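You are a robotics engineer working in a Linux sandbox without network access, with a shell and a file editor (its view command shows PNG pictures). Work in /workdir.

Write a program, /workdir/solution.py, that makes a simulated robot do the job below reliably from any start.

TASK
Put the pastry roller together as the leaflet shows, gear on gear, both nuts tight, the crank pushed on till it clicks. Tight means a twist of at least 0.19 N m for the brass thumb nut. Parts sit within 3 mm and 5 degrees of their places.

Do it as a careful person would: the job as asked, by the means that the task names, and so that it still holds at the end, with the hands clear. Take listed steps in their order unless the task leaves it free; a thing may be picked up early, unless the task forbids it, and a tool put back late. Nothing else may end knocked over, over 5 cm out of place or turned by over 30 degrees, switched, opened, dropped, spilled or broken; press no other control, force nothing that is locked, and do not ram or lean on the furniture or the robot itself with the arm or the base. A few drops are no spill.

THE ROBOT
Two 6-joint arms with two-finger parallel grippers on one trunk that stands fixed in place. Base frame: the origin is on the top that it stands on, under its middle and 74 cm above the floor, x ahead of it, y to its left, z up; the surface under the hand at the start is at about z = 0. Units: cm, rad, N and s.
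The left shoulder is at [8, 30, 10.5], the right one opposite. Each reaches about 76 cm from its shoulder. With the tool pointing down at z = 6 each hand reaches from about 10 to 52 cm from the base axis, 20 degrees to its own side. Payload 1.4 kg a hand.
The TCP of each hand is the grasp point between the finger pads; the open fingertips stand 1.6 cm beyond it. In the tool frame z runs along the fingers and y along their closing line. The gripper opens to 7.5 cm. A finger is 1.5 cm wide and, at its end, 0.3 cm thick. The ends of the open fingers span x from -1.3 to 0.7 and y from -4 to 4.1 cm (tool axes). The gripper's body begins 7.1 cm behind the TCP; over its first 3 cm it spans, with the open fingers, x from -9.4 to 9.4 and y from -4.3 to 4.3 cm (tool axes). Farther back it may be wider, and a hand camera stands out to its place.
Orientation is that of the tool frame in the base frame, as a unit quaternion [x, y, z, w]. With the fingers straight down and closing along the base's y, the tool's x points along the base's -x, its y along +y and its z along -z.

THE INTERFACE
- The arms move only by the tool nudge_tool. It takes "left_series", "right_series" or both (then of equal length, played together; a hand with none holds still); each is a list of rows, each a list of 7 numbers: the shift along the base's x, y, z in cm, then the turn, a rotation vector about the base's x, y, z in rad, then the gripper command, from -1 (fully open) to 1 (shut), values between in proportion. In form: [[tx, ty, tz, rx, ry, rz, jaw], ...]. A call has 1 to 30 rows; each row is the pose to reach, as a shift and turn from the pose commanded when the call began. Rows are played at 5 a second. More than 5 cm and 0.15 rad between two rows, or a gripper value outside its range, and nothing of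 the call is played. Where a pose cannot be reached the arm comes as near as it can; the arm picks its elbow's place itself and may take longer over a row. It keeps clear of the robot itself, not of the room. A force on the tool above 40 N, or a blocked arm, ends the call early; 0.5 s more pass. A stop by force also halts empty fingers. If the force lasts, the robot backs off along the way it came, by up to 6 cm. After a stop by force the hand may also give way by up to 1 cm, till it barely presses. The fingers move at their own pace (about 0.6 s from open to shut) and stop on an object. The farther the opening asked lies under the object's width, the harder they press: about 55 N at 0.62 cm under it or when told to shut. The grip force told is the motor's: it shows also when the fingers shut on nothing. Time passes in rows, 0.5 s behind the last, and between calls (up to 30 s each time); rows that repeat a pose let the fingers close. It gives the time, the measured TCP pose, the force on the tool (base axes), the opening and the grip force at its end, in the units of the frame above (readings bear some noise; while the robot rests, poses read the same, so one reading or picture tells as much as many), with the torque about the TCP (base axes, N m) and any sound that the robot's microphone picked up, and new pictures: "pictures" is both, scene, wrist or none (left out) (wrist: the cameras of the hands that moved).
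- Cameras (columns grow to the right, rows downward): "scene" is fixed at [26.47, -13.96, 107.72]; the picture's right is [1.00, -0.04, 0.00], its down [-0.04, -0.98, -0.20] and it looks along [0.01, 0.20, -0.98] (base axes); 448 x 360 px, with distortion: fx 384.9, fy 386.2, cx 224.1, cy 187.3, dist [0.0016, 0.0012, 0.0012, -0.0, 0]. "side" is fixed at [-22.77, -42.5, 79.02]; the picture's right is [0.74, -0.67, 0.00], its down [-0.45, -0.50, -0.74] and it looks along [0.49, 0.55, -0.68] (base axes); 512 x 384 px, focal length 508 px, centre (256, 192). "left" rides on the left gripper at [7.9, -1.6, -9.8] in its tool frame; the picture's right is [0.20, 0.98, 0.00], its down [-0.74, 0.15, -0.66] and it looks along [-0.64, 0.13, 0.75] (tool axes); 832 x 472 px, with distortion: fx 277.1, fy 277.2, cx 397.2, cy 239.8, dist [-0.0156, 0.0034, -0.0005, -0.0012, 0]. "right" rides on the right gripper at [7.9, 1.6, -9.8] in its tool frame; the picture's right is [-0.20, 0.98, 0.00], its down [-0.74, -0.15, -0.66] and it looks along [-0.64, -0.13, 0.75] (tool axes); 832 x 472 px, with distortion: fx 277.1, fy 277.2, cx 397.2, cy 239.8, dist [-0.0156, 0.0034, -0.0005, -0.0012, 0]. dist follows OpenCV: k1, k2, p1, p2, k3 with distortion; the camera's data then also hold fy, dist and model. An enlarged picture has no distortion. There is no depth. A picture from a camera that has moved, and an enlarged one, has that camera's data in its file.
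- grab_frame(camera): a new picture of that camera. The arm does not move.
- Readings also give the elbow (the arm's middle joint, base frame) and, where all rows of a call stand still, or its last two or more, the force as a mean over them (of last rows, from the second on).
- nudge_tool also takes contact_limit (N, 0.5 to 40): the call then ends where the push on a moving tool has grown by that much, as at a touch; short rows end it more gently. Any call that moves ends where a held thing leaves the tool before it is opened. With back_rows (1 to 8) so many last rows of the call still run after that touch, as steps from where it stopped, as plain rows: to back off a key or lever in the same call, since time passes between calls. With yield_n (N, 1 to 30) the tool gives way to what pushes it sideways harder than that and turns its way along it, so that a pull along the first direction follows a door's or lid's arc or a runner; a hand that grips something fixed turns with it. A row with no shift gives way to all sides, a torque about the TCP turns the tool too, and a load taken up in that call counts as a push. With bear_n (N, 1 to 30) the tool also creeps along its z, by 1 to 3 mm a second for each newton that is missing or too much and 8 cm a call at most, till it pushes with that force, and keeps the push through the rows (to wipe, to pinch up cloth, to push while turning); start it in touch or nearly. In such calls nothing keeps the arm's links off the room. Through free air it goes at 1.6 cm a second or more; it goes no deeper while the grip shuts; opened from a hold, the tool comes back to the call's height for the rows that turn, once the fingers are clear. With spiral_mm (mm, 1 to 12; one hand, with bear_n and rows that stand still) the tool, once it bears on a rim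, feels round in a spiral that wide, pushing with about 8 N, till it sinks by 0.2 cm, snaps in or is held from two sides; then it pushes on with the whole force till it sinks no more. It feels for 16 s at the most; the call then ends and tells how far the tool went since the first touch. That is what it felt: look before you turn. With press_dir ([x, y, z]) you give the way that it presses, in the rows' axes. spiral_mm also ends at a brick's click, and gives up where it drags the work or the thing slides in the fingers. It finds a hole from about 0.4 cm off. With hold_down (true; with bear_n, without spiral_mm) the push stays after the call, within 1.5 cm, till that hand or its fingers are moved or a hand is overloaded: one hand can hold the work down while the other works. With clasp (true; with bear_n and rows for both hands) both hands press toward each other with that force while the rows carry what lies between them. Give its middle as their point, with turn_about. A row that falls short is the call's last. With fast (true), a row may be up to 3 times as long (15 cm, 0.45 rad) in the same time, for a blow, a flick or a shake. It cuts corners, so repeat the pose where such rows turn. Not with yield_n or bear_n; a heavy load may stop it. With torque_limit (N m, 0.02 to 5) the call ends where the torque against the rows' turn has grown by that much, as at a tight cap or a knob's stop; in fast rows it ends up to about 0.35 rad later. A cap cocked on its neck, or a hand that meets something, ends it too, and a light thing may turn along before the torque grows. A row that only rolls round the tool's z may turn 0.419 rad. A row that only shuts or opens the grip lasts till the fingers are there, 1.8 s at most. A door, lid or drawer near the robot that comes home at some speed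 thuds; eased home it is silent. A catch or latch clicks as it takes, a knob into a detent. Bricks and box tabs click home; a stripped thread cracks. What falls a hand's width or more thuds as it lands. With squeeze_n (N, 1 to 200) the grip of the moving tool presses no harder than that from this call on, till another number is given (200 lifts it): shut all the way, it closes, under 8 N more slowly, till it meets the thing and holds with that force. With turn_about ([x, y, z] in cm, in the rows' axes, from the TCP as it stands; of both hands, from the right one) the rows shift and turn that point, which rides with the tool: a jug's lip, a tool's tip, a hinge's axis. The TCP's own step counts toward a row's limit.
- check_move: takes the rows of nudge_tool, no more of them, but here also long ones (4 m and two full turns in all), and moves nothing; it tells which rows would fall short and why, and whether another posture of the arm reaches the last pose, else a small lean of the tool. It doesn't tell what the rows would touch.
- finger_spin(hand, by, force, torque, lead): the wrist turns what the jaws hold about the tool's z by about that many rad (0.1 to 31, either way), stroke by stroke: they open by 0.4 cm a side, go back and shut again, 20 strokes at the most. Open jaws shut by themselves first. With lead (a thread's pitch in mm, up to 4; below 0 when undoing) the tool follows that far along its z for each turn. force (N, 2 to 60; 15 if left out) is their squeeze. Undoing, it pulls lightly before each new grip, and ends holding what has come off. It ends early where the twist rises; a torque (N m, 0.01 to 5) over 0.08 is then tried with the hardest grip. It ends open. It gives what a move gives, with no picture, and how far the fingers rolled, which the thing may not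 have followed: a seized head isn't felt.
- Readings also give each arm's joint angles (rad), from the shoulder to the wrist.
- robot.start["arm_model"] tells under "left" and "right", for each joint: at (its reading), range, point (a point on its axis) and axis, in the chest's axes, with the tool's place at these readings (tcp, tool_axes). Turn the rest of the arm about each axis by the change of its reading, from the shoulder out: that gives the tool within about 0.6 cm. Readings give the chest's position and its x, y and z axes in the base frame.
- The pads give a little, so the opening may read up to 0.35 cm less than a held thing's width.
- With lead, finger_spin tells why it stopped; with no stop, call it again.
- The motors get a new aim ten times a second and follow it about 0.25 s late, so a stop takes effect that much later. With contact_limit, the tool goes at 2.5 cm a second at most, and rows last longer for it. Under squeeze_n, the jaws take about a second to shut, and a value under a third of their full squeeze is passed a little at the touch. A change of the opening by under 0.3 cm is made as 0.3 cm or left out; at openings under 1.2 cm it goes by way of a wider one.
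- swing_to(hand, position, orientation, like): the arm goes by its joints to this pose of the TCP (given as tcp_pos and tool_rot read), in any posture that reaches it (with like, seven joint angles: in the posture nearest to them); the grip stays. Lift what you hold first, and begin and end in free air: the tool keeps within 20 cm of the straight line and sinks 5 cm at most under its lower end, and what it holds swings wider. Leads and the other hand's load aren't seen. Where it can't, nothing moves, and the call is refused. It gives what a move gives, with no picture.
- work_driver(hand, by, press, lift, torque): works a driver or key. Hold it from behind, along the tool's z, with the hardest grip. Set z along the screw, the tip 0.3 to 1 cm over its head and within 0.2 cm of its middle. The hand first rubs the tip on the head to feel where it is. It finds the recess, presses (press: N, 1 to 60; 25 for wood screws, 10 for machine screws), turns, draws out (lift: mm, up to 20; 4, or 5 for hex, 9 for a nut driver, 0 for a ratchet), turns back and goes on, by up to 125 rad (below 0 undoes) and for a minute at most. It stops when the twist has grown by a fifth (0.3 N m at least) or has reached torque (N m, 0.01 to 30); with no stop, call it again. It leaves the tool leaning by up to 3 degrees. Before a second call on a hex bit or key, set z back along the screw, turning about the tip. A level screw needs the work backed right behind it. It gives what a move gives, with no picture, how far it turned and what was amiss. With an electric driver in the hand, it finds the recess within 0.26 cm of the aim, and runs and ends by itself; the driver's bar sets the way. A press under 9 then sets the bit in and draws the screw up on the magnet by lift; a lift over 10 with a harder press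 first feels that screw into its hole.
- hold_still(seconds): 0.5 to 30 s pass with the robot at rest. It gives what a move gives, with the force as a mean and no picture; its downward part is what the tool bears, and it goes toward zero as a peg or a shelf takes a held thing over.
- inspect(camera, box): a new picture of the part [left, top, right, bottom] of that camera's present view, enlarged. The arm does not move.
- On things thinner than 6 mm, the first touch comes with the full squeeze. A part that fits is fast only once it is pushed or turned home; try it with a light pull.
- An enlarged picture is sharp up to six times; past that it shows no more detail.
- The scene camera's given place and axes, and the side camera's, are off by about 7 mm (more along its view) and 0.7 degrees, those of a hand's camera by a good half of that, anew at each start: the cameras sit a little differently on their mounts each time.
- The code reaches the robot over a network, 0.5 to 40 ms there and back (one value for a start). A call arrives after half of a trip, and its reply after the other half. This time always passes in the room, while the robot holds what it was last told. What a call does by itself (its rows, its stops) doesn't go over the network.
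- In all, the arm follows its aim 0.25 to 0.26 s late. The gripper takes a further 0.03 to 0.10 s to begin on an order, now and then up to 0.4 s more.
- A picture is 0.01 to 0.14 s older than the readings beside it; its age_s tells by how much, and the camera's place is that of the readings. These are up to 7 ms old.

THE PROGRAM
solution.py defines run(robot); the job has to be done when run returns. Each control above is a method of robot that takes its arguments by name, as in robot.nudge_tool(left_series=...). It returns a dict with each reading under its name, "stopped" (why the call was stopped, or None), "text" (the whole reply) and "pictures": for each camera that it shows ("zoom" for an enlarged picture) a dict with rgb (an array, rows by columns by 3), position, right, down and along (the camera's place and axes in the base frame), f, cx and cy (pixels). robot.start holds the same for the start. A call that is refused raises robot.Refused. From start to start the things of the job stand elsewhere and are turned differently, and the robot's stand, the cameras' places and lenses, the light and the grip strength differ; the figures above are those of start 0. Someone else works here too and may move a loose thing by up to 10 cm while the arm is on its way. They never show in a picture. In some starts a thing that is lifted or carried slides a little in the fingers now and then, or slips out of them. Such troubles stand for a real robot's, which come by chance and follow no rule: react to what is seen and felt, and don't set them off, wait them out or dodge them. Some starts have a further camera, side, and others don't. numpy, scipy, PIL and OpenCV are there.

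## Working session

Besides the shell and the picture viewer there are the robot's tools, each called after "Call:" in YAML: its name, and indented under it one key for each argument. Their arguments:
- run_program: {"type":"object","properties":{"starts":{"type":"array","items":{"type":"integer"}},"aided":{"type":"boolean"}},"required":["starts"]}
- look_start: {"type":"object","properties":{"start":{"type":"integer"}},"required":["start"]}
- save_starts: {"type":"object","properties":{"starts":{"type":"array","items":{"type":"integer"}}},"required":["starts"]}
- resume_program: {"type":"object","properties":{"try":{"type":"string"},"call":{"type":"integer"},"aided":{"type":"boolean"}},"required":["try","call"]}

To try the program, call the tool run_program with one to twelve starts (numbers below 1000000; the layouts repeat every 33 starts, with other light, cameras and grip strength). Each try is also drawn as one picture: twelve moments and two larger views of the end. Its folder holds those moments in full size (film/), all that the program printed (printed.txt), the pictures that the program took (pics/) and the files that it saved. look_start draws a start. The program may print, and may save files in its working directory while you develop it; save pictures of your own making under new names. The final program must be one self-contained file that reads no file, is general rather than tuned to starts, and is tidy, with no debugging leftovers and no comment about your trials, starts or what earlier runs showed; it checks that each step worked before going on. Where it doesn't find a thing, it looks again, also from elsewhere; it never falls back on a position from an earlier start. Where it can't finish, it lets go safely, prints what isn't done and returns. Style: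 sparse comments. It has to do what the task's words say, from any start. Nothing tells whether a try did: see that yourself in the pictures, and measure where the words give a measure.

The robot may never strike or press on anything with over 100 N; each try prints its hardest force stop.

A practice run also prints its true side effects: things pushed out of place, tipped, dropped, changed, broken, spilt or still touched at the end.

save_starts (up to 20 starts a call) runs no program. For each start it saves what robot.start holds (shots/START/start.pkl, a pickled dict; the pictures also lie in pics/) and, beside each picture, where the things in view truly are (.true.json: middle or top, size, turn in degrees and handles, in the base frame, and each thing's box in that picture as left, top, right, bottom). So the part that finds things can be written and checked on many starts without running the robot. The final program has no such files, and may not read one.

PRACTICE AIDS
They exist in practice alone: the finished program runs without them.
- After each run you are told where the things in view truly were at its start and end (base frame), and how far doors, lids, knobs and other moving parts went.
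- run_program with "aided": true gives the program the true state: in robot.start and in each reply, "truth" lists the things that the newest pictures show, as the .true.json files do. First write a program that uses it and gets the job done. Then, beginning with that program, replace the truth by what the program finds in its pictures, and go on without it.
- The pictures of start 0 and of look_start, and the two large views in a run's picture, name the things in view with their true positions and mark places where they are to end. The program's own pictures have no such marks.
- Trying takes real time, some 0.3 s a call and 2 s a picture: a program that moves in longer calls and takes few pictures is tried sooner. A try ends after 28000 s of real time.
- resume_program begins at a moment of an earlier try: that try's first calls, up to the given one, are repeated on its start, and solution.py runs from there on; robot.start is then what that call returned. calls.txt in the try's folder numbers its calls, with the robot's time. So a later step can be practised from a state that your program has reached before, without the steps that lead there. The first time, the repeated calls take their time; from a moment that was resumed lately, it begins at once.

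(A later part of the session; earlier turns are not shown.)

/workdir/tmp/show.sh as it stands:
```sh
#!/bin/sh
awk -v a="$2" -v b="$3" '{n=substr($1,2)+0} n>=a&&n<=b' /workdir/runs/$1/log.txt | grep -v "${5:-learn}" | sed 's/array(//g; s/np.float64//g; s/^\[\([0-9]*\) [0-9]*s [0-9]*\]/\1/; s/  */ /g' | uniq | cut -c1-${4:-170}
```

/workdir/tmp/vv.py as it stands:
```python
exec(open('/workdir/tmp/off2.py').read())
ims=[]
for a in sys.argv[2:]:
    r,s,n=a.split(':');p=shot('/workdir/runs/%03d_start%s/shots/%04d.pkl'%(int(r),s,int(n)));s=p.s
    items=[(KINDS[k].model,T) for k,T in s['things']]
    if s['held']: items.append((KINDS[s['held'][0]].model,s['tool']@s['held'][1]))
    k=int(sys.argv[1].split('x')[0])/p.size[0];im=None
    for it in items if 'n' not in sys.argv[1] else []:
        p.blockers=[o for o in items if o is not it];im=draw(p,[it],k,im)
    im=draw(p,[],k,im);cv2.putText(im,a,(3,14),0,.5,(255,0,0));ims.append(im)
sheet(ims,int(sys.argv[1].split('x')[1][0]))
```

Call:
run_program:
  starts: [101,102,107,109,110,114,117,121,128,123,127,105]

```text
start 101: the program ran to its end; ended at 1557 s after 631 calls; force stops 0; side effects: none; picture: runs/033_start101/film.png
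truly, at the start (base frame, cm): dough roller frame middle [28.1, 9.4, 7.8], turned 47.0 degrees; brass bearing middle [23.8, 42.5, 1.3], turned -90.0 degrees; brass bearing middle [30.6, 42.5, 1.3], turned -90.0 degrees; spacer block middle [23.8, 36.1, 2.3], turned -90.0 degrees; spacer block middle [30.6, 36.1, 2.3], turned -90.0 degrees; pressure block middle [23.8, 29.7, 1.1], turned -90.0 degrees; pressure block middle [30.6, 29.7, 1.1], turned -90.0 degrees; long-axle roller middle [31.6, -21.9, 2.3], turned -179.0 degrees; short-axle roller middle [24.6, -21.0, 2.3], turned -177.0 degrees; feed table middle [42.7, -16.8, 4.2], turned -59.0 degrees; cheek cap middle [41.3, 42.7, 1.0], turned -90.0 degrees; cheek cap middle [41.3, 36.9, 1.0], turned -90.0 degrees; crank middle [41.7, -29.0, 1.5], turned 3.0 degrees; brass thumb nut middle [37.8, 30.1, 1.2], turned -90.0 degrees; brass thumb nut middle [44.3, 30.1, 1.2], turned -90.0 degrees; grey tray middle [34.3, 36.1, 0.6], turned -90.0 degrees
truly, at the end (base frame, cm): dough roller frame middle [28.1, 9.4, 7.8], turned 47.0 degrees; brass bearing middle [20.8, 4.5, 7.1], turned -133.0 degrees; brass bearing middle [32.4, 17.0, 7.1], turned -132.0 degrees; spacer block middle [32.4, 17.0, 9.9], turned 48.0 degrees; spacer block middle [20.8, 4.5, 9.9], turned -133.0 degrees; pressure block middle [32.4, 17.0, 12.5], turned -132.0 degrees; pressure block middle [20.9, 4.5, 12.5], turned -133.0 degrees; long-axle roller middle [27.0, 11.1, 7.4], turned -43.0 degrees; short-axle roller middle [26.4, 10.4, 11.2], turned -43.0 degrees; feed table middle [31.0, 6.7, 5.3], turned 48.0 degrees; cheek cap middle [32.4, 17.0, 13.8], turned -133.0 degrees; cheek cap middle [20.8, 4.5, 13.8], turned -132.0 degrees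; crank middle [36.1, 21.2, 5.2], turned 137.0 degrees; brass thumb nut middle [19.0, 6.2, 15.1], turned -105.0 degrees; brass thumb nut middle [30.5, 18.7, 15.1], turned 162.0 degrees; yellow t-shirt middle [21.2, -50.0, 2.2], its own corners (two of the hem, then the upper outer ends) [[16.1, -52.3, 0.3], [21.6, -49.4, 0.2], [24.4, -56.2, 0.1], [16.8, -38.5, 0.2]], the middle of its top edge [25.7, -46.5, 0.2], 22% lying open
Mishap: the long roller is not where it was.
Mishap: the long roller is not where it was.
Mishap: the long roller is not where it was.
Mishap: the long roller is not where it was.
Mishap: the long roller is not where it was.
The pastry roller is put together.

start 102: the program ran to its end; ended at 1584 s after 671 calls; force stops 0; side effects: none; picture: runs/033_start102/film.png
truly, at the start (base frame, cm): dough roller frame middle [32.0, 10.5, 7.8], turned 144.0 degrees; brass bearing middle [24.0, 43.4, 1.3], turned -90.0 degrees; brass bearing middle [30.8, 43.4, 1.3], turned -90.0 degrees; spacer block middle [24.0, 37.0, 2.3], turned -90.0 degrees; spacer block middle [30.8, 37.0, 2.3], turned -90.0 degrees; pressure block middle [24.0, 30.6, 1.1], turned -90.0 degrees; pressure block middle [30.8, 30.6, 1.1], turned -90.0 degrees; long-axle roller middle [30.4, -21.8, 2.3], turned -173.0 degrees; short-axle roller middle [23.4, -21.5, 2.3], turned -173.0 degrees; feed table middle [40.2, -15.0, 4.2], turned -83.0 degrees; cheek cap middle [41.5, 43.6, 1.0], turned -90.0 degrees; cheek cap middle [41.5, 37.8, 1.0], turned -90.0 degrees; crank middle [41.0, -28.0, 1.5], turned 7.0 degrees; brass thumb nut middle [38.0, 31.0, 1.2], turned -90.0 degrees; brass thumb nut middle [44.5, 31.0, 1.2], turned -90.0 degrees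; grey tray middle [34.5, 37.0, 0.6], turned -90.0 degrees
truly, at the end (base frame, cm): dough roller frame middle [28.8, 7.8, 7.8], turned 55.0 degrees; brass bearing middle [22.3, 1.9, 7.1], turned 55.0 degrees; brass bearing middle [32.1, 15.9, 7.1], turned -125.0 degrees; spacer block middle [32.1, 16.0, 9.9], turned 55.0 degrees; spacer block middle [22.3, 1.9, 9.9], turned -125.0 degrees; pressure block middle [32.0, 15.9, 12.5], turned -125.0 degrees; pressure block middle [22.3, 1.9, 12.5], turned -124.0 degrees; long-axle roller middle [27.6, 9.5, 7.4], turned -35.0 degrees; short-axle roller middle [26.9, 8.6, 11.2], turned -35.0 degrees; feed table middle [32.2, 5.5, 5.3], turned -125.0 degrees; cheek cap middle [32.0, 15.9, 13.8], turned -125.0 degrees; cheek cap middle [22.3, 2.0, 13.8], turned -125.0 degrees; crank middle [35.2, 20.8, 5.2], turned 145.0 degrees; brass thumb nut middle [30.0, 17.3, 15.1], turned 147.0 degrees; brass thumb nut middle [20.3, 3.4, 15.1], turned -104.0 degrees; yellow t-shirt middle [21.2, -50.0, 2.2], its own corners (two of the hem, then the upper outer ends) [[16.1, -52.3, 0.3], [21.6, -49.4, 0.2], [24.4, -56.2, 0.1], [16.8, -38.5, 0.2]], the middle of its top edge [25.7, -46.5, 0.2], 22% lying open
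Mishap: the cap slipped from the fingers.
Mishap: the nut is not where it was.
The pastry roller is put together.

start 107: the program ran to its end; ended at 1345 s after 575 calls; force stops 0; side effects: none; picture: runs/033_start107/film.png
truly, at the start (base frame, cm): dough roller frame middle [36.8, 15.4, 7.8], turned 10.0 degrees; brass bearing middle [23.2, 43.1, 1.3], turned -90.0 degrees; brass bearing middle [30.0, 43.1, 1.3], turned -90.0 degrees; spacer block middle [23.2, 36.7, 2.3], turned -90.0 degrees; spacer block middle [30.0, 36.7, 2.3], turned -90.0 degrees; pressure block middle [23.2, 30.3, 1.1], turned -90.0 degrees; pressure block middle [30.0, 30.3, 1.1], turned -90.0 degrees; long-axle roller middle [30.2, -17.6, 2.3], turned 175.0 degrees; short-axle roller middle [23.3, -15.9, 2.3], turned 175.0 degrees; feed table middle [41.1, -13.0, 4.2], turned -94.0 degrees; cheek cap middle [40.7, 43.2, 1.0], turned -90.0 degrees; cheek cap middle [40.7, 37.4, 1.0], turned -90.0 degrees; crank middle [39.3, -25.9, 1.5], turned -4.0 degrees; brass thumb nut middle [37.2, 30.7, 1.2], turned -90.0 degrees; brass thumb nut middle [43.7, 30.6, 1.2], turned -90.0 degrees; grey tray middle [33.7, 36.7, 0.6], turned -90.0 degrees
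truly, at the end (base frame, cm): dough roller frame middle [28.2, 11.7, 7.8], turned 38.0 degrees; brass bearing middle [33.7, 18.5, 7.1], turned -142.0 degrees; brass bearing middle [20.3, 8.0, 7.1], turned -142.0 degrees; spacer block middle [33.7, 18.5, 9.9], turned 38.0 degrees; spacer block middle [20.2, 8.1, 9.9], turned -142.0 degrees; pressure block middle [33.7, 18.5, 12.5], turned -142.0 degrees; pressure block middle [20.2, 8.1, 12.5], turned -142.0 degrees; long-axle roller middle [27.5, 13.6, 7.4], turned -52.0 degrees; short-axle roller middle [26.6, 12.9, 11.2], turned -52.0 degrees; feed table middle [30.7, 8.6, 5.3], turned -142.0 degrees; cheek cap middle [33.7, 18.5, 13.8], turned -142.0 degrees; cheek cap middle [20.3, 8.0, 13.8], turned -142.0 degrees; crank middle [38.1, 22.0, 5.2], turned 128.0 degrees; brass thumb nut middle [32.2, 20.5, 15.1], turned -81.0 degrees; brass thumb nut middle [18.8, 10.0, 15.1], turned 158.0 degrees; yellow t-shirt middle [21.2, -50.0, 2.2], its own corners (two of the hem, then the upper outer ends) [[16.1, -52.3, 0.3], [21.6, -49.4, 0.2], [24.4, -56.2, 0.1], [16.8, -38.5, 0.2]], the middle of its top edge [25.7, -46.5, 0.2], 22% lying open
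The pastry roller is put together.

start 109: the program ran to its end; ended at 1569 s after 663 calls; force stops 0; side effects: none; picture: runs/033_start109/film.png
truly, at the start (base frame, cm): dough roller frame middle [37.5, 10.8, 7.8], turned -2.0 degrees; brass bearing middle [24.0, 43.4, 1.3], turned -90.0 degrees; brass bearing middle [30.8, 43.4, 1.3], turned -90.0 degrees; spacer block middle [24.0, 37.0, 2.3], turned -90.0 degrees; spacer block middle [30.8, 37.0, 2.3], turned -90.0 degrees; pressure block middle [24.0, 30.6, 1.1], turned -90.0 degrees; pressure block middle [30.8, 30.6, 1.1], turned -90.0 degrees; long-axle roller middle [31.5, -20.4, 2.3], turned 179.0 degrees; short-axle roller middle [24.5, -19.2, 2.3], turned -179.0 degrees; feed table middle [40.7, -12.6, 4.2], turned 129.0 degrees; cheek cap middle [41.5, 43.6, 1.0], turned -90.0 degrees; cheek cap middle [41.5, 37.8, 1.0], turned -90.0 degrees; crank middle [41.1, -27.9, 1.5], turned 0.0 degrees; brass thumb nut middle [38.0, 31.0, 1.2], turned -90.0 degrees; brass thumb nut middle [44.5, 31.0, 1.2], turned -90.0 degrees; grey tray middle [34.5, 37.0, 0.6], turned -90.0 degrees
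truly, at the end (base frame, cm): dough roller frame middle [23.3, 7.2, 7.8], turned 23.0 degrees; brass bearing middle [30.3, 12.4, 7.1], turned -157.0 degrees; brass bearing middle [14.6, 5.6, 7.1], turned -157.0 degrees; spacer block middle [30.3, 12.4, 9.9], turned 24.0 degrees; spacer block middle [14.6, 5.6, 9.9], turned -156.0 degrees; pressure block middle [30.2, 12.4, 12.5], turned -157.0 degrees; pressure block middle [14.7, 5.6, 12.5], turned -156.0 degrees; long-axle roller middle [23.0, 9.2, 7.4], turned -67.0 degrees; short-axle roller middle [22.0, 8.7, 11.2], turned -67.0 degrees; feed table middle [24.9, 3.5, 5.3], turned -156.0 degrees; cheek cap middle [30.2, 12.4, 13.8], turned -156.0 degrees; cheek cap middle [14.6, 5.6, 13.8], turned -156.0 degrees; crank middle [35.5, 14.7, 5.2], turned 114.0 degrees; brass thumb nut middle [29.3, 14.7, 15.1], turned -168.0 degrees; brass thumb nut middle [13.7, 7.9, 15.1], turned -91.0 degrees; yellow t-shirt middle [21.2, -50.0, 2.2], its own corners (two of the hem, then the upper outer ends) [[16.1, -52.3, 0.3], [21.6, -49.4, 0.2], [24.4, -56.2, 0.1], [16.8, -38.5, 0.1]], the middle of its top edge [25.7, -46.5, 0.2], 22% lying open
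Mishap: the spacer is not where it was.
Mishap: the spacer could not be turned upright.
The pastry roller is put together.

start 110: the program ran to its end; ended at 1973 s after 779 calls; force stops 0; side effects: none; picture: runs/033_start110/film.png
truly, at the start (base frame, cm): dough roller frame middle [34.9, 9.3, 7.8], turned -59.0 degrees; brass bearing middle [23.3, 43.1, 1.3], turned -91.0 degrees; brass bearing middle [30.1, 42.9, 1.3], turned -91.0 degrees; spacer block middle [23.1, 36.7, 2.3], turned -91.0 degrees; spacer block middle [29.9, 36.5, 2.3], turned -91.0 degrees; pressure block middle [23.0, 30.3, 1.1], turned -91.0 degrees; pressure block middle [29.8, 30.1, 1.1], turned -91.0 degrees; long-axle roller middle [29.4, -20.6, 2.3], turned -177.0 degrees; short-axle roller middle [22.4, -20.0, 2.3], turned -174.0 degrees; feed table middle [42.1, -14.3, 4.2], turned 101.0 degrees; cheek cap middle [40.8, 42.8, 1.0], turned -91.0 degrees; cheek cap middle [40.7, 37.0, 1.0], turned -91.0 degrees; crank middle [39.7, -27.3, 1.5], turned 5.0 degrees; brass thumb nut middle [37.0, 30.3, 1.2], turned -91.0 degrees; brass thumb nut middle [43.5, 30.2, 1.2], turned -91.0 degrees; grey tray middle [33.6, 36.4, 0.6], turned -91.0 degrees
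truly, at the end (base frame, cm): dough roller frame middle [21.1, 3.8, 7.8], turned 12.0 degrees; brass bearing middle [29.0, 7.5, 7.1], turned -168.0 degrees; brass bearing middle [12.3, 4.1, 7.1], turned -168.0 degrees; spacer block middle [29.1, 7.5, 9.9], turned 11.0 degrees; spacer block middle [12.3, 4.1, 9.9], turned -168.0 degrees; pressure block middle [29.1, 7.5, 12.5], turned -168.0 degrees; pressure block middle [12.4, 4.1, 12.5], turned -168.0 degrees; long-axle roller middle [21.3, 6.0, 7.4], turned -78.0 degrees; short-axle roller middle [20.1, 5.7, 11.2], turned 101.0 degrees; feed table middle [21.1, -0.6, 5.3], turned -168.0 degrees; cheek cap middle [29.0, 7.5, 13.8], turned -168.0 degrees; cheek cap middle [12.3, 4.0, 13.8], turned -168.0 degrees; crank middle [34.7, 8.7, 5.2], turned 124.0 degrees; brass thumb nut middle [11.9, 6.5, 15.1], turned 172.0 degrees; brass thumb nut middle [28.5, 9.9, 15.1], turned -144.0 degrees; yellow t-shirt middle [21.2, -50.0, 2.2], its own corners (two of the hem, then the upper outer ends) [[16.1, -52.3, 0.3], [21.6, -49.4, 0.2], [24.4, -56.2, 0.1], [16.8, -38.5, 0.2]], the middle of its top edge [25.7, -46.5, 0.2], 22% lying open
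Mishap: the pressure block is not where it was.
Mishap: no hand can bring the pressure block to its place.
Mishap: no hand can bring the pressure block to its place.
Mishap: no hand can bring the pressure block to its place.
Mishap: no hand can bring the pressure block to its place.
Mishap: the crank slipped from the fingers.
The pastry roller is put together.

start 114: the program ran to its end; ended at 1254 s after 550 calls; force stops 0; side effects: none; picture: runs/033_start114/film.png
truly, at the start (base frame, cm): dough roller frame middle [28.5, -19.0, 7.8], turned -36.0 degrees; brass bearing middle [23.7, 13.6, 1.3], turned -94.0 degrees; brass bearing middle [30.5, 13.2, 1.3], turned -94.0 degrees; spacer block middle [23.3, 7.2, 2.3], turned -94.0 degrees; spacer block middle [30.1, 6.8, 2.3], turned -94.0 degrees; pressure block middle [22.9, 0.8, 1.1], turned -94.0 degrees; pressure block middle [29.7, 0.4, 1.1], turned -94.0 degrees; long-axle roller middle [31.1, -51.1, 2.3], turned -177.0 degrees; short-axle roller middle [24.0, -50.3, 2.3], turned -176.0 degrees; feed table middle [45.2, -45.9, 4.0], turned 177.0 degrees; cheek cap middle [41.2, 12.7, 1.0], turned -94.0 degrees; cheek cap middle [40.9, 6.9, 1.0], turned -94.0 degrees; crank middle [41.3, -57.9, 1.5], turned 4.0 degrees; brass thumb nut middle [36.9, 0.4, 1.2], turned -94.0 degrees; brass thumb nut middle [43.4, -0.1, 1.2], turned -94.0 degrees; roller leaflet middle [60.0, -20.0, 13.3], turned -90.0 degrees
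truly, at the end (base frame, cm): dough roller frame middle [28.1, -21.0, 7.8], turned -47.0 degrees; brass bearing middle [23.8, -13.4, 7.1], turned -47.0 degrees; brass bearing middle [35.3, -25.9, 7.1], turned -47.0 degrees; spacer block middle [35.3, -25.9, 9.9], turned -47.0 degrees; spacer block middle [23.8, -13.3, 9.9], turned -47.0 degrees; pressure block middle [35.3, -25.9, 12.5], turned -47.0 degrees; pressure block middle [23.8, -13.3, 12.5], turned -47.0 degrees; long-axle roller middle [29.9, -20.1, 7.4], turned -137.0 degrees; short-axle roller middle [29.1, -19.1, 11.2], turned 43.0 degrees; feed table middle [25.2, -23.7, 5.3], turned 133.0 degrees; cheek cap middle [35.3, -25.8, 13.8], turned -46.0 degrees; cheek cap middle [23.8, -13.4, 13.8], turned -48.0 degrees; crank middle [39.3, -29.9, 5.2], turned 43.0 degrees; brass thumb nut middle [25.6, -11.7, 15.1], turned -88.0 degrees; brass thumb nut middle [37.2, -24.2, 15.1], turned -170.0 degrees; cream tray middle [33.0, -50.9, 0.6], turned -86.0 degrees
Mishap: the short roller is not where it was.
The pastry roller is put together.

start 117: the program ran to its end; ended at 1516 s after 649 calls; force stops 0; side effects: none; picture: runs/033_start117/film.png
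truly, at the start (base frame, cm): dough roller frame middle [36.2, -20.1, 7.8], turned 141.0 degrees; brass bearing middle [23.4, 12.0, 1.3], turned -91.0 degrees; brass bearing middle [30.2, 11.9, 1.3], turned -91.0 degrees; spacer block middle [23.3, 5.6, 2.3], turned -91.0 degrees; spacer block middle [30.1, 5.5, 2.3], turned -91.0 degrees; pressure block middle [23.2, -0.8, 1.1], turned -91.0 degrees; pressure block middle [30.0, -0.9, 1.1], turned -91.0 degrees; long-axle roller middle [29.8, -50.4, 2.3], turned -170.0 degrees; short-axle roller middle [22.7, -50.4, 2.3], turned -171.0 degrees; feed table middle [39.2, -43.2, 4.2], turned -80.0 degrees; cheek cap middle [40.9, 11.9, 1.0], turned -91.0 degrees; cheek cap middle [40.8, 6.1, 1.0], turned -91.0 degrees; crank middle [40.6, -56.1, 1.5], turned 10.0 degrees; brass thumb nut middle [37.2, -0.6, 1.2], turned -91.0 degrees; brass thumb nut middle [43.7, -0.7, 1.2], turned -91.0 degrees; roller leaflet middle [60.0, -20.0, 13.3], turned -90.0 degrees
truly, at the end (base frame, cm): dough roller frame middle [34.1, -20.9, 7.8], turned 129.0 degrees; brass bearing middle [37.9, -28.9, 7.1], turned -51.0 degrees; brass bearing middle [27.2, -15.6, 7.1], turned -51.0 degrees; spacer block middle [37.9, -28.9, 9.9], turned -51.0 degrees; spacer block middle [27.2, -15.6, 9.9], turned -51.0 degrees; pressure block middle [27.3, -15.6, 12.5], turned -51.0 degrees; pressure block middle [38.0, -28.8, 12.5], turned -51.0 degrees; long-axle roller middle [32.2, -21.8, 7.4], turned 39.0 degrees; short-axle roller middle [32.9, -22.7, 11.2], turned 39.0 degrees; feed table middle [37.3, -18.4, 5.3], turned -51.0 degrees; cheek cap middle [27.3, -15.6, 13.8], turned 129.0 degrees; cheek cap middle [38.0, -28.8, 13.8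], turned -50.0 degrees; crank middle [23.6, -11.2, 5.2], turned -140.0 degrees; brass thumb nut middle [25.3, -17.1, 15.1], turned -104.0 degrees; brass thumb nut middle [36.0, -30.4, 15.1], turned -159.0 degrees; cream tray middle [31.7, -50.0, 0.6], turned -80.0 degrees
Mishap: the bearing stuck on its way in.
The pastry roller is put together.

start 121: the program ran to its end; ended at 1491 s after 639 calls; force stops 0; side effects: none; picture: runs/033_start121/film.png
truly, at the start (base frame, cm): dough roller frame middle [29.4, 7.3, 7.8], turned 100.0 degrees; brass bearing middle [23.1, 43.3, 1.3], turned -87.0 degrees; brass bearing middle [29.9, 43.6, 1.3], turned -87.0 degrees; spacer block middle [23.4, 36.9, 2.3], turned -87.0 degrees; spacer block middle [30.2, 37.2, 2.3], turned -87.0 degrees; pressure block middle [23.8, 30.5, 1.1], turned -87.0 degrees; pressure block middle [30.6, 30.8, 1.1], turned -87.0 degrees; long-axle roller middle [31.3, -19.9, 2.3], turned 180.0 degrees; short-axle roller middle [24.3, -18.7, 2.3], turned -179.0 degrees; feed table middle [40.8, -11.3, 4.2], turned 162.0 degrees; cheek cap middle [40.6, 44.4, 1.0], turned -87.0 degrees; cheek cap middle [40.9, 38.6, 1.0], turned -87.0 degrees; crank middle [41.0, -27.4, 1.5], turned 0.0 degrees; brass thumb nut middle [37.7, 31.6, 1.2], turned -87.0 degrees; brass thumb nut middle [44.2, 31.9, 1.2], turned -87.0 degrees; grey tray middle [33.9, 37.4, 0.6], turned -87.0 degrees
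truly, at the end (base frame, cm): dough roller frame middle [29.2, 10.7, 7.8], turned 62.0 degrees; brass bearing middle [31.4, 19.2, 7.1], turned -118.0 degrees; brass bearing middle [23.4, 4.1, 7.1], turned -118.0 degrees; spacer block middle [31.4, 19.1, 9.9], turned 62.0 degrees; spacer block middle [23.4, 4.1, 9.9], turned -118.0 degrees; pressure block middle [31.4, 19.2, 12.5], turned -118.0 degrees; pressure block middle [23.4, 4.2, 12.5], turned -118.0 degrees; long-axle roller middle [27.7, 12.1, 7.4], turned -28.0 degrees; short-axle roller middle [27.1, 11.2, 11.2], turned -28.0 degrees; feed table middle [32.7, 8.9, 5.3], turned -118.0 degrees; cheek cap middle [31.4, 19.1, 13.8], turned -118.0 degrees; cheek cap middle [23.4, 4.2, 13.8], turned -118.0 degrees; crank middle [34.0, 24.2, 5.2], turned 152.0 degrees; brass thumb nut middle [29.2, 20.4, 15.1], turned -141.0 degrees; brass thumb nut middle [21.2, 5.3, 15.1], turned -109.0 degrees; yellow t-shirt middle [21.1, -50.1, 2.1], its own corners (two of the hem, then the upper outer ends) [[16.0, -52.4, 0.3], [21.6, -49.4, 0.2], [24.4, -56.2, 0.1], [16.8, -38.5, 0.1]], the middle of its top edge [25.7, -46.5, 0.2], 22% lying open
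Mishap: the right arm did not get through: out of reach.
The pastry roller is put together.

start 128: the program ran to its end; ended at 1376 s after 555 calls; force stops 0; side effects: none; picture: runs/033_start128/film.png
truly, at the start (base frame, cm): dough roller frame middle [29.0, -18.7, 7.8], turned -40.0 degrees; brass bearing middle [24.0, 13.4, 1.3], turned -90.0 degrees; brass bearing middle [30.8, 13.4, 1.3], turned -90.0 degrees; spacer block middle [24.0, 7.0, 2.3], turned -90.0 degrees; spacer block middle [30.8, 7.0, 2.3], turned -90.0 degrees; pressure block middle [24.0, 0.6, 1.1], turned -90.0 degrees; pressure block middle [30.8, 0.6, 1.1], turned -90.0 degrees; long-axle roller middle [29.8, -49.4, 2.3], turned 168.0 degrees; short-axle roller middle [23.2, -46.8, 2.3], turned 169.0 degrees; feed table middle [40.9, -43.4, 4.2], turned 12.0 degrees; cheek cap middle [41.5, 13.6, 1.0], turned -90.0 degrees; cheek cap middle [41.5, 7.8, 1.0], turned -90.0 degrees; crank middle [37.7, -58.7, 1.5], turned -12.0 degrees; brass thumb nut middle [38.0, 1.0, 1.2], turned -90.0 degrees; brass thumb nut middle [44.5, 1.0, 1.2], turned -90.0 degrees; roller leaflet middle [60.0, -20.0, 13.3], turned -90.0 degrees
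truly, at the end (base frame, cm): dough roller frame middle [25.9, -19.8, 7.8], turned -58.0 degrees; brass bearing middle [23.1, -11.5, 7.1], turned -58.0 degrees; brass bearing middle [32.0, -25.9, 7.1], turned -58.0 degrees; spacer block middle [23.1, -11.5, 9.9], turned -58.0 degrees; spacer block middle [32.0, -25.9, 9.9], turned -58.0 degrees; pressure block middle [23.0, -11.5, 12.5], turned -58.0 degrees; pressure block middle [32.1, -26.0, 12.5], turned -58.0 degrees; long-axle roller middle [27.8, -19.2, 7.4], turned -148.0 degrees; short-axle roller middle [27.3, -18.3, 11.2], turned 32.0 degrees; feed table middle [22.5, -22.0, 5.3], turned -58.0 degrees; cheek cap middle [32.1, -25.9, 13.8], turned -58.0 degrees; cheek cap middle [23.0, -11.5, 13.8], turned -57.0 degrees; crank middle [35.2, -30.7, 5.2], turned 32.0 degrees; brass thumb nut middle [25.2, -10.2, 15.1], turned -158.0 degrees; brass thumb nut middle [34.2, -24.7, 15.1], turned -108.0 degrees; cream tray middle [31.7, -49.8, 0.6], turned -102.0 degrees
Mishap: the feed table slipped from the fingers.
The pastry roller is put together.

start 123: the program ran to its end; ended at 1566 s after 638 calls; force stops 0; side effects: none; picture: runs/033_start123/film.png
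truly, at the start (base frame, cm): dough roller frame middle [29.4, 9.9, 7.8], turned 179.0 degrees; brass bearing middle [24.0, 43.4, 1.3], turned -90.0 degrees; brass bearing middle [30.8, 43.4, 1.3], turned -90.0 degrees; spacer block middle [24.0, 37.0, 2.3], turned -90.0 degrees; spacer block middle [30.8, 37.0, 2.3], turned -90.0 degrees; pressure block middle [24.0, 30.6, 1.1], turned -90.0 degrees; pressure block middle [30.8, 30.6, 1.1], turned -90.0 degrees; long-axle roller middle [30.9, -19.0, 2.3], turned 173.0 degrees; short-axle roller middle [24.0, -17.1, 2.3], turned 175.0 degrees; feed table middle [44.2, -16.1, 4.2], turned 89.0 degrees; cheek cap middle [41.5, 43.6, 1.0], turned -90.0 degrees; cheek cap middle [41.5, 37.8, 1.0], turned -90.0 degrees; crank middle [39.8, -27.4, 1.5], turned -6.0 degrees; brass thumb nut middle [38.0, 31.0, 1.2], turned -90.0 degrees; brass thumb nut middle [44.5, 31.0, 1.2], turned -90.0 degrees; grey tray middle [34.5, 37.0, 0.6], turned -90.0 degrees
truly, at the end (base frame, cm): dough roller frame middle [27.2, 9.5, 7.8], turned 61.0 degrees; brass bearing middle [21.3, 3.0, 7.1], turned -118.0 degrees; brass bearing middle [29.4, 18.0, 7.1], turned -118.0 degrees; spacer block middle [29.5, 18.0, 9.9], turned -118.0 degrees; spacer block middle [21.4, 3.0, 9.9], turned -118.0 degrees; pressure block middle [29.5, 18.0, 12.5], turned -119.0 degrees; pressure block middle [21.3, 3.0, 12.5], turned -119.0 degrees; long-axle roller middle [25.7, 10.9, 7.4], turned -28.0 degrees; short-axle roller middle [25.2, 9.9, 11.2], turned -28.0 degrees; feed table middle [30.7, 7.7, 5.3], turned 62.0 degrees; cheek cap middle [29.5, 17.9, 13.8], turned -119.0 degrees; cheek cap middle [21.4, 3.0, 13.8], turned -118.0 degrees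; crank middle [32.0, 23.0, 5.2], turned 152.0 degrees; brass thumb nut middle [27.3, 19.2, 15.1], turned -138.0 degrees; brass thumb nut middle [19.2, 4.2, 15.1], turned -103.0 degrees; yellow t-shirt middle [21.2, -50.0, 2.2], its own corners (two of the hem, then the upper outer ends) [[16.1, -52.3, 0.3], [21.6, -49.4, 0.2], [24.4, -56.2, 0.1], [16.8, -38.5, 0.2]], the middle of its top edge [25.7, -46.5, 0.2], 22% lying open
Mishap: no hand can bring the cap to its place.
Mishap: no hand can bring the nut to its place.
The pastry roller is put together.

start 127: the program ran to its end; ended at 1713 s after 681 calls; force stops 0; side effects: none; picture: runs/033_start127/film.png
truly, at the start (base frame, cm): dough roller frame middle [27.5, 10.0, 7.8], turned -139.0 degrees; brass bearing middle [24.0, 43.4, 1.3], turned -90.0 degrees; brass bearing middle [30.8, 43.4, 1.3], turned -90.0 degrees; spacer block middle [24.0, 37.0, 2.3], turned -90.0 degrees; spacer block middle [30.8, 37.0, 2.3], turned -90.0 degrees; pressure block middle [24.0, 30.6, 1.1], turned -90.0 degrees; pressure block middle [30.8, 30.6, 1.1], turned -90.0 degrees; long-axle roller middle [32.5, -20.5, 2.3], turned 179.0 degrees; short-axle roller middle [25.5, -19.3, 2.3], turned -179.0 degrees; feed table middle [39.9, -10.2, 4.0], turned 74.0 degrees; cheek cap middle [41.5, 43.6, 1.0], turned -90.0 degrees; cheek cap middle [41.5, 37.8, 1.0], turned -90.0 degrees; crank middle [42.2, -28.0, 1.5], turned 0.0 degrees; brass thumb nut middle [38.0, 31.0, 1.2], turned -90.0 degrees; brass thumb nut middle [44.5, 31.0, 1.2], turned -90.0 degrees; grey tray middle [34.5, 37.0, 0.6], turned -90.0 degrees
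truly, at the end (base frame, cm): dough roller frame middle [28.2, 9.7, 7.8], turned 62.0 degrees; brass bearing middle [22.5, 3.0, 7.1], turned -118.0 degrees; brass bearing middle [30.4, 18.1, 7.1], turned -118.0 degrees; spacer block middle [30.4, 18.1, 9.9], turned -118.0 degrees; spacer block middle [22.5, 3.0, 9.9], turned -118.0 degrees; pressure block middle [30.4, 18.1, 12.5], turned -118.0 degrees; pressure block middle [22.5, 3.0, 12.5], turned -118.0 degrees; long-axle roller middle [26.8, 11.0, 7.4], turned -28.0 degrees; short-axle roller middle [26.3, 10.1, 11.2], turned -28.0 degrees; feed table middle [31.7, 7.8, 5.3], turned 62.0 degrees; cheek cap middle [30.4, 18.1, 13.8], turned -118.0 degrees; cheek cap middle [22.4, 3.0, 13.8], turned -118.0 degrees; crank middle [32.9, 23.2, 5.2], turned 152.0 degrees; brass thumb nut middle [20.3, 4.2, 15.1], turned 94.0 degrees; brass thumb nut middle [28.2, 19.3, 15.1], turned -172.0 degrees; yellow t-shirt middle [21.2, -50.0, 2.2], its own corners (two of the hem, then the upper outer ends) [[16.1, -52.3, 0.3], [21.6, -49.4, 0.2], [24.4, -56.2, 0.1], [16.8, -38.5, 0.2]], the middle of its top edge [25.7, -46.5, 0.2], 22% lying open
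Mishap: the spacer is not where it was.
Mishap: the short roller is not where it was.
The pastry roller is put together.

start 105: the program crashed; ended at 344 s after 87 calls; force stops 0; side effects: none; picture: runs/033_start105/film.png
truly, at the start (base frame, cm): dough roller frame middle [35.9, 18.8, 7.8], turned 19.0 degrees; brass bearing middle [24.0, 53.4, 1.3], turned -90.0 degrees; brass bearing middle [30.8, 53.4, 1.3], turned -90.0 degrees; spacer block middle [24.0, 47.0, 2.3], turned -90.0 degrees; spacer block middle [30.8, 47.0, 2.3], turned -90.0 degrees; pressure block middle [24.0, 40.6, 1.1], turned -90.0 degrees; pressure block middle [30.8, 40.6, 1.1], turned -90.0 degrees; long-axle roller middle [30.9, -11.9, 2.3], turned -176.0 degrees; short-axle roller middle [23.8, -11.2, 2.3], turned -175.0 degrees; feed table middle [42.4, -3.3, 4.2], turned -104.0 degrees; cheek cap middle [41.5, 53.6, 1.0], turned -90.0 degrees; cheek cap middle [41.5, 47.8, 1.0], turned -90.0 degrees; crank middle [41.1, -18.6, 1.5], turned 4.0 degrees; brass thumb nut middle [38.0, 41.0, 1.2], turned -90.0 degrees; brass thumb nut middle [44.5, 41.0, 1.2], turned -90.0 degrees; cream tray middle [32.9, -11.7, 0.6], turned -86.0 degrees
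truly, at the end (base frame, cm): dough roller frame middle [35.9, 18.8, 7.8], turned 19.0 degrees; brass bearing middle [24.0, 53.4, 1.3], turned -90.0 degrees; brass bearing middle [30.8, 53.4, 1.3], turned -90.0 degrees; spacer block middle [24.0, 47.0, 2.3], turned -90.0 degrees; spacer block middle [30.8, 47.0, 2.3], turned -90.0 degrees; pressure block middle [24.0, 40.6, 1.1], turned -90.0 degrees; pressure block middle [30.8, 40.6, 1.1], turned -90.0 degrees; long-axle roller middle [30.9, -11.9, 2.3], turned -176.0 degrees; short-axle roller middle [23.8, -11.2, 2.3], turned -175.0 degrees; feed table middle [42.4, -3.3, 4.2], turned -104.0 degrees; cheek cap middle [41.5, 53.6, 1.0], turned -90.0 degrees; cheek cap middle [41.5, 47.8, 1.0], turned -90.0 degrees; crank middle [41.1, -18.6, 1.5], turned 4.0 degrees; brass thumb nut middle [38.0, 41.0, 1.2], turned -90.0 degrees; brass thumb nut middle [44.5, 41.0, 1.2], turned -90.0 degrees; cream tray middle [32.9, -11.7, 0.6], turned -86.0 degrees
Traceback (most recent call last):
  File "solution.py", line 2086, in run
    cell.survey()
    ~~~~~~~~~~~^^
  File "solution.py", line 1284, in survey
    self.find_parts(pictures)
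    ~~~~~~~~~~~~~~~^^^^^^^^^^
  File "solution.py", line 1333, in find_parts
    part = self.find(kind, pictures, region + [-2, 2], [kind.rests], [self.frame])
  File "solution.py", line 1360, in find
    for thing in locate(pictures, kind, region, most, self.floor, taken, rests, **options)]
                 ~~~~~~^^^^^^^^^^^^^^^^^^^^^^^^^^^^^^^^^^^^^^^^^^^^^^^^^^^^^^^^^^^^^^^^^^^
  File "solution.py", line 844, in locate
    for start in search(pictures, kind, region, most, floor, taken, rests):
                 ~~~~~~^^^^^^^^^^^^^^^^^^^^^^^^^^^^^^^^^^^^^^^^^^^^^^^^^^^
  File "solution.py", line 817, in search
    weight = (picture.inside(pixels) * picture.sample('open', 1, pixels))[:, 0] * (local[:, 2] > 3)
                                       ~~~~~~~~~~~~~~^^^^^^^^^^^^^^^^^^^
  File "solution.py", line 641, in sample
    values = cv2.remap(image, at.reshape(len(at), -1, 2), None, cv2.INTER_LINEAR,
cv2.error: OpenCV(4.12.0) /io/opencv/modules/imgproc/src/imgwarp.cpp:1713: error: (-215:Assertion failed) dst.cols < SHRT_MAX && dst.rows < SHRT_MAX && src.cols < SHRT_MAX && src.rows < SHRT_MAX in function 'remap'
```

```bash
cd /workdir && ls runs/033_start105 | tr '\n' ' '; tmp/show.sh 033_start105 0 200 200 | head -50; ls runs/033_start105/shots | tr '\n' ' '
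```

```text
calls.txt film film.png log.txt pics printed.txt shots solution.py 63 tray ([ 32.74, -14.7 , 0.33]), (0.93))
63 found cap [([ 39.22, -14.43, 1.15]), [0., 0., 1.]), 0.5)]
63 found pressure block []
63 found spacer [([22.81, -1.74, 1.72]), [ 0. , -0.1, 1. ]), 0.74)]
63 found bearing [([ 16.2 , -29.88, 0.43]), [0., 0., 1.]), 0.64)]
63 found nut [([ 16.21, -29.54, 0.7 ]), [-0., 0., 1.]), 0.98)]
67 found cap [([ 41.19, -16.79, 0.8 ]), [-0., 0., 1.]), 0.54)]
67 found pressure block []
67 found spacer [([29.73, -0.7 , 1.9 ]), [-0., 0., 1.]), 0.6)]
67 found bearing [([ 21.91, -30.69, 1.13]), [-0., 0., 1.]), 0.67)]
67 found nut [([ 19.85, -30.22, 0.89]), [-0., -0., 1.]), 0.78)]
71 found cap [([ 41.35, -16.63, 1. ]), [ 0., -0., 1.]), 0.61)]
71 found pressure block []
71 found spacer [([53.32, -2.42, 1.86]), [-0., 0., 1.]), 0.69)]
71 found bearing [([ 16.44, -30.15, 0.8 ]), [-0., -0., 1.]), 0.79)]
71 found nut [([ 16.44, -29.16, 0.8 ]), [-0., 0., 1.]), 0.83)]
76 found cap [([ 41.19, -17.12, 0.93]), [-0., 0., 1.]), 0.56)]
76 found pressure block []
76 found spacer [([ 10.27, -35.48, 1.9 ]), [0., 0., 1.]), 0.65)]
76 found bearing [([ 16.8 , -30.3 , 0.93]), [-0., 0., 1.]), 0.93)]
76 found bearing [([ 13.65, -35.72, 0.79]), [0., 0., 1.]), 0.79)]
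76 found nut [([ 21.97, -35.58, 0.79]), [-0., 0., 1.]), 0.98)]
82 found cap [([53.21, 17.11, 0.88]), [0., 0., 1.]), 0.64)]
82 found pressure block []
82 found spacer [([ 8.91, -38.55, 2.05]), [ 0., -0., 1.]), 0.68)]
82 found bearing [([ 16.67, -43.14, 0.8 ]), [ 0., -0., 1.]), 0.65)]
0006.pkl 0008.pkl 0011.pkl 0013.pkl 0016.pkl 0018.pkl 0021.pkl 0023.pkl 0027.pkl 0029.pkl 0033.pkl 0036.pkl 0040.pkl 0043.pkl 0046.pkl 0049.pkl 0051.pkl 0054.pkl 0059.pkl 0063.pkl 0065.pkl 0067.pkl 0069.pkl 0071.pkl 0074.pkl 0076.pkl 0079.pkl 0082.pkl 0084.pkl 0087.pkl 
```

```bash
cd /workdir && OMP_NUM_THREADS=1 python tmp/vv.py 560x3n 33:105:8 33:105:11 33:105:13 33:105:18 33:105:21 33:105:23
```

```text
(no output)
```

View /workdir/tmp/a.png

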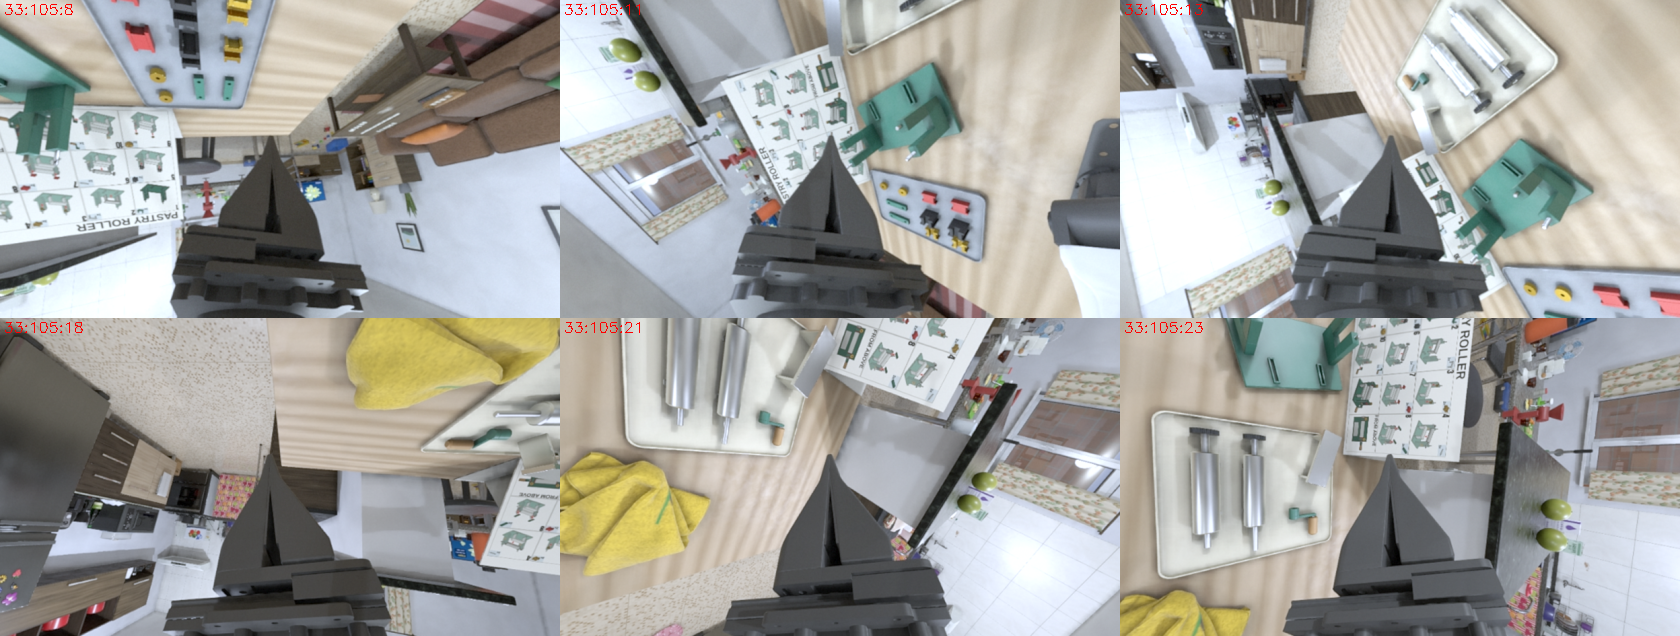

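```bash
cd /workdir && for s in 101 114 127; do echo "== $s"; tmp/show.sh 033_start$s 0 2000 190 | grep -E "roller" | grep -v gauge; done
```

```text
== 101
60 found short roller [([ 31.69, -20.64, 2.14]), [0., 0., 1.]), 1.3)]
60 found short roller [([ 24.39, -20.96, 2.1 ]), [-0., 0., 1.]), 1.1)]
64 rollers [0.8 0.06]
126 FETCH long roller right [-0.34 0. 0.54] [ 0.34 0. -0.94] [0. 0. 0.] False
129 confirm long roller 0.13 0.59 [-0.03 -0.38 0.12 0. -0. 0.04]
129 PRINT Mishap: the long roller is not where it was.
141 confirm short roller 0.35 0.84 [-0.04 0.29 0.18 -0. 0. 0.03]
141 found long roller [([ 31.69, -21.74, 2.38]), [-0., -0., 1.]), 1.26)]
145 found long roller [([ 31.55, -21.9 , 2.44]), [0. , 0.1, 1. ]), 1.33)]
145 FETCH long roller right [-0.34 0. 0.54] [ 0.34 0. -0.94] [0. 0. 0.] False
147 confirm long roller 0.12 0.59 [-0.32 -0.07 -0.07 0. 0. 0.03]
147 PRINT Mishap: the long roller is not where it was.
159 confirm short roller 0.43 0.89 [ 0.06 0.03 -0.16 0. -0. -0. ]
159 found long roller [([ 31.75, -21.88, 2.19]), [ 0., -0., 1.]), 1.35)]
164 found long roller [([ 31.76, -21.9 , 2.21]), [-0., 0., 1.]), 1.31)]
164 FETCH long roller right [-0.34 0. 0.54] [ 0.34 0. -0.94] [0. 0. 0.] False
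166 confirm long roller 0.11 0.66 [-0.44 0.66 -0.01 0. -0.01 -0.07]
166 PRINT Mishap: the long roller is not where it was.
179 confirm short roller 0.43 0.91 [-0.01 -0.04 0.1 0. -0. 0. ]
179 found long roller [([ 31.71, -21.85, 2.32]), [0., 0., 1.]), 1.29)]
185 found long roller [([ 31.73, -21.77, 2.19]), [0. , 0.1, 1. ]), 1.4)]
185 FETCH long roller right [-0.34 0. 0.54] [ 0.34 0. -0.94] [0. 0. 0.] False
187 confirm long roller 0.18 0.64 [-0.84 -0.23 -0.05 -0. -0. -0.03]
187 PRINT Mishap: the long roller is not where it was.
199 confirm short roller 0.47 0.86 [ 0.07 0.01 -0.07 -0. 0. -0. ]
199 found long roller [([ 31.76, -21.94, 2.15]), [0., 0., 1.]), 1.38)]
203 found long roller [([ 31.69, -21.77, 2.26]), [0., 0., 1.]), 1.29)]
203 FETCH long roller right [-0.34 0. 0.54] [ 0.34 0. -0.94] [0. 0. 0.] False
205 confirm long roller 0.1 0.7 [-0.49 0.63 0.05 -0. -0.01 -0.08]
205 PRINT Mishap: the long roller is not where it was.
216 confirm short roller 0.39 0.89 [-0.15 -0.06 -0.04 -0. 0. -0. ]
216 found long roller [([ 31.7 , -21.79, 2.13]), [ 0., -0., 1.]), 1.28)]
220 found long roller [([ 31.89, -21.58, 1.92]), [-0. , 0.1, 1. ]), 1.36)]
220 FETCH long roller right [-0.34 0. 0.54] [ 0.34 0. -0.94] [0. 0. 0.] False
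222 confirm long roller 0.39 0.6 [-0.71 -0.32 0.21 0. -0.01 -0.01]
296 FETCH short roller left [-3.14 0. 0.54] [ 0.34 0. -0.94] [-10. 0. 0.] False
298 confirm short roller 0.53 0.88 [ 0.01 -0.01 -0.04 0. 0. 0.01]
630 PRINT The pastry roller is put together.
== 114
64 found short roller [([ 31.14, -50. , 2.12]), [ 0., -0., 1.]), 1.29)]
64 found short roller [([ 31.14, -50. , 2.13]), [ 0., -0., 1.]), 1.29)]
69 rollers [0. 0.73]
144 FETCH long roller right [-2.8 0. 0.6] [ 0. 0. -1.] [10. 0. 0.] False
146 confirm long roller 0.5 0.7 [ 0.03 -0.12 -0.09 -0. -0. -0. ]
206 FETCH short roller right [-0. 0. 0.6] [ 0. 0. -1.] [10. 0. 0.] False
208 confirm short roller 0.15 0.61 [-1.07 -0.09 -0.23 0. 0.01 -0.01]
208 PRINT Mishap: the short roller is not where it was.
217 found short roller [([ 24.1 , -50.48, 2.19]), [-0., -0., 1.]), 1.48)]
223 found short roller [([ 24.12, -50.44, 2.17]), [-0. , -0.1, 1. ]), 1.25)]
223 FETCH short roller right [-0. 0. 0.6] [ 0. 0. -1.] [10. 0. 0.] False
225 confirm short roller 0.58 0.71 [-0.1 -0.07 0.13 0. 0.01 0. ]
549 PRINT The pastry roller is put together.
== 127
63 found short roller [([ 26.1 , -19.38, 2.66]), [-0., -0., 1.]), 1.07)]
63 found short roller [([ 32.84, -19.69, 1.99]), [0., 0., 1.]), 1.08)]
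79 rollers [0.11 0.5 ]
84 rollers [0.12 0.86]
247 FETCH long roller right [ 2.8 -0. 0.6] [-0. 0. -1.] [-30. 0. 0.] ([15.44, 10.86]), (-119.34342756739976))
250 confirm long roller 0.56 0.84 [-0.5 -0.47 0.26 0. 0.01 0.01]
260 FETCH long roller left [-2.8 0. 0.6] [ 0. 0. -1.] [-10. 0. 0.] False
265 confirm long roller 0.52 0.68 [ 0.05 1.17 -0.27 0. -0.01 0. ]
343 FETCH short roller right [0.17 0. 0.58] [-0.17 0. -0.98] [-30. 0. 0.] ([ 15.66, -11.57]), (86.29096129300602))
346 confirm short roller 0.3 0.72 [-0.23 -0.49 -0.18 0. 0. -0.01]
356 FETCH short roller left [ 0.17 -0. 0.58] [-0.17 0. -0.98] [-10. 0. 0.] False
360 confirm short roller 0.18 0.77 [ 0.08 0.68 -0.22 -0. -0.01 -0.05]
360 PRINT Mishap: the short roller is not where it was.
371 found short roller [([ 14.18, -12.08, 1.69]), [ 0., -0., 1.]), 0.79)]
375 found short roller [([ 14.55, -12.29, 1.57]), [-0., 0., 1.]), 1.17)]
379 found short roller [([ 14.51, -12.08, 1.82]), [-0. , -0.1, 1. ]), 1.1)]
379 FETCH short roller left [ 2.8 -0. 0.6] [-0. 0. -1.] [-10. 0. 0.] False
383 confirm short roller 0.63 0.81 [ 0.05 0.01 -0.26 0. -0.02 -0.01]
680 PRINT The pastry roller is put together.
```

```bash
cd /workdir && OMP_NUM_THREADS=1 python tmp/vv.py 800x2 33:101:166 33:101:205 33:114:208 33:127:360
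```

```text
(no output)
```

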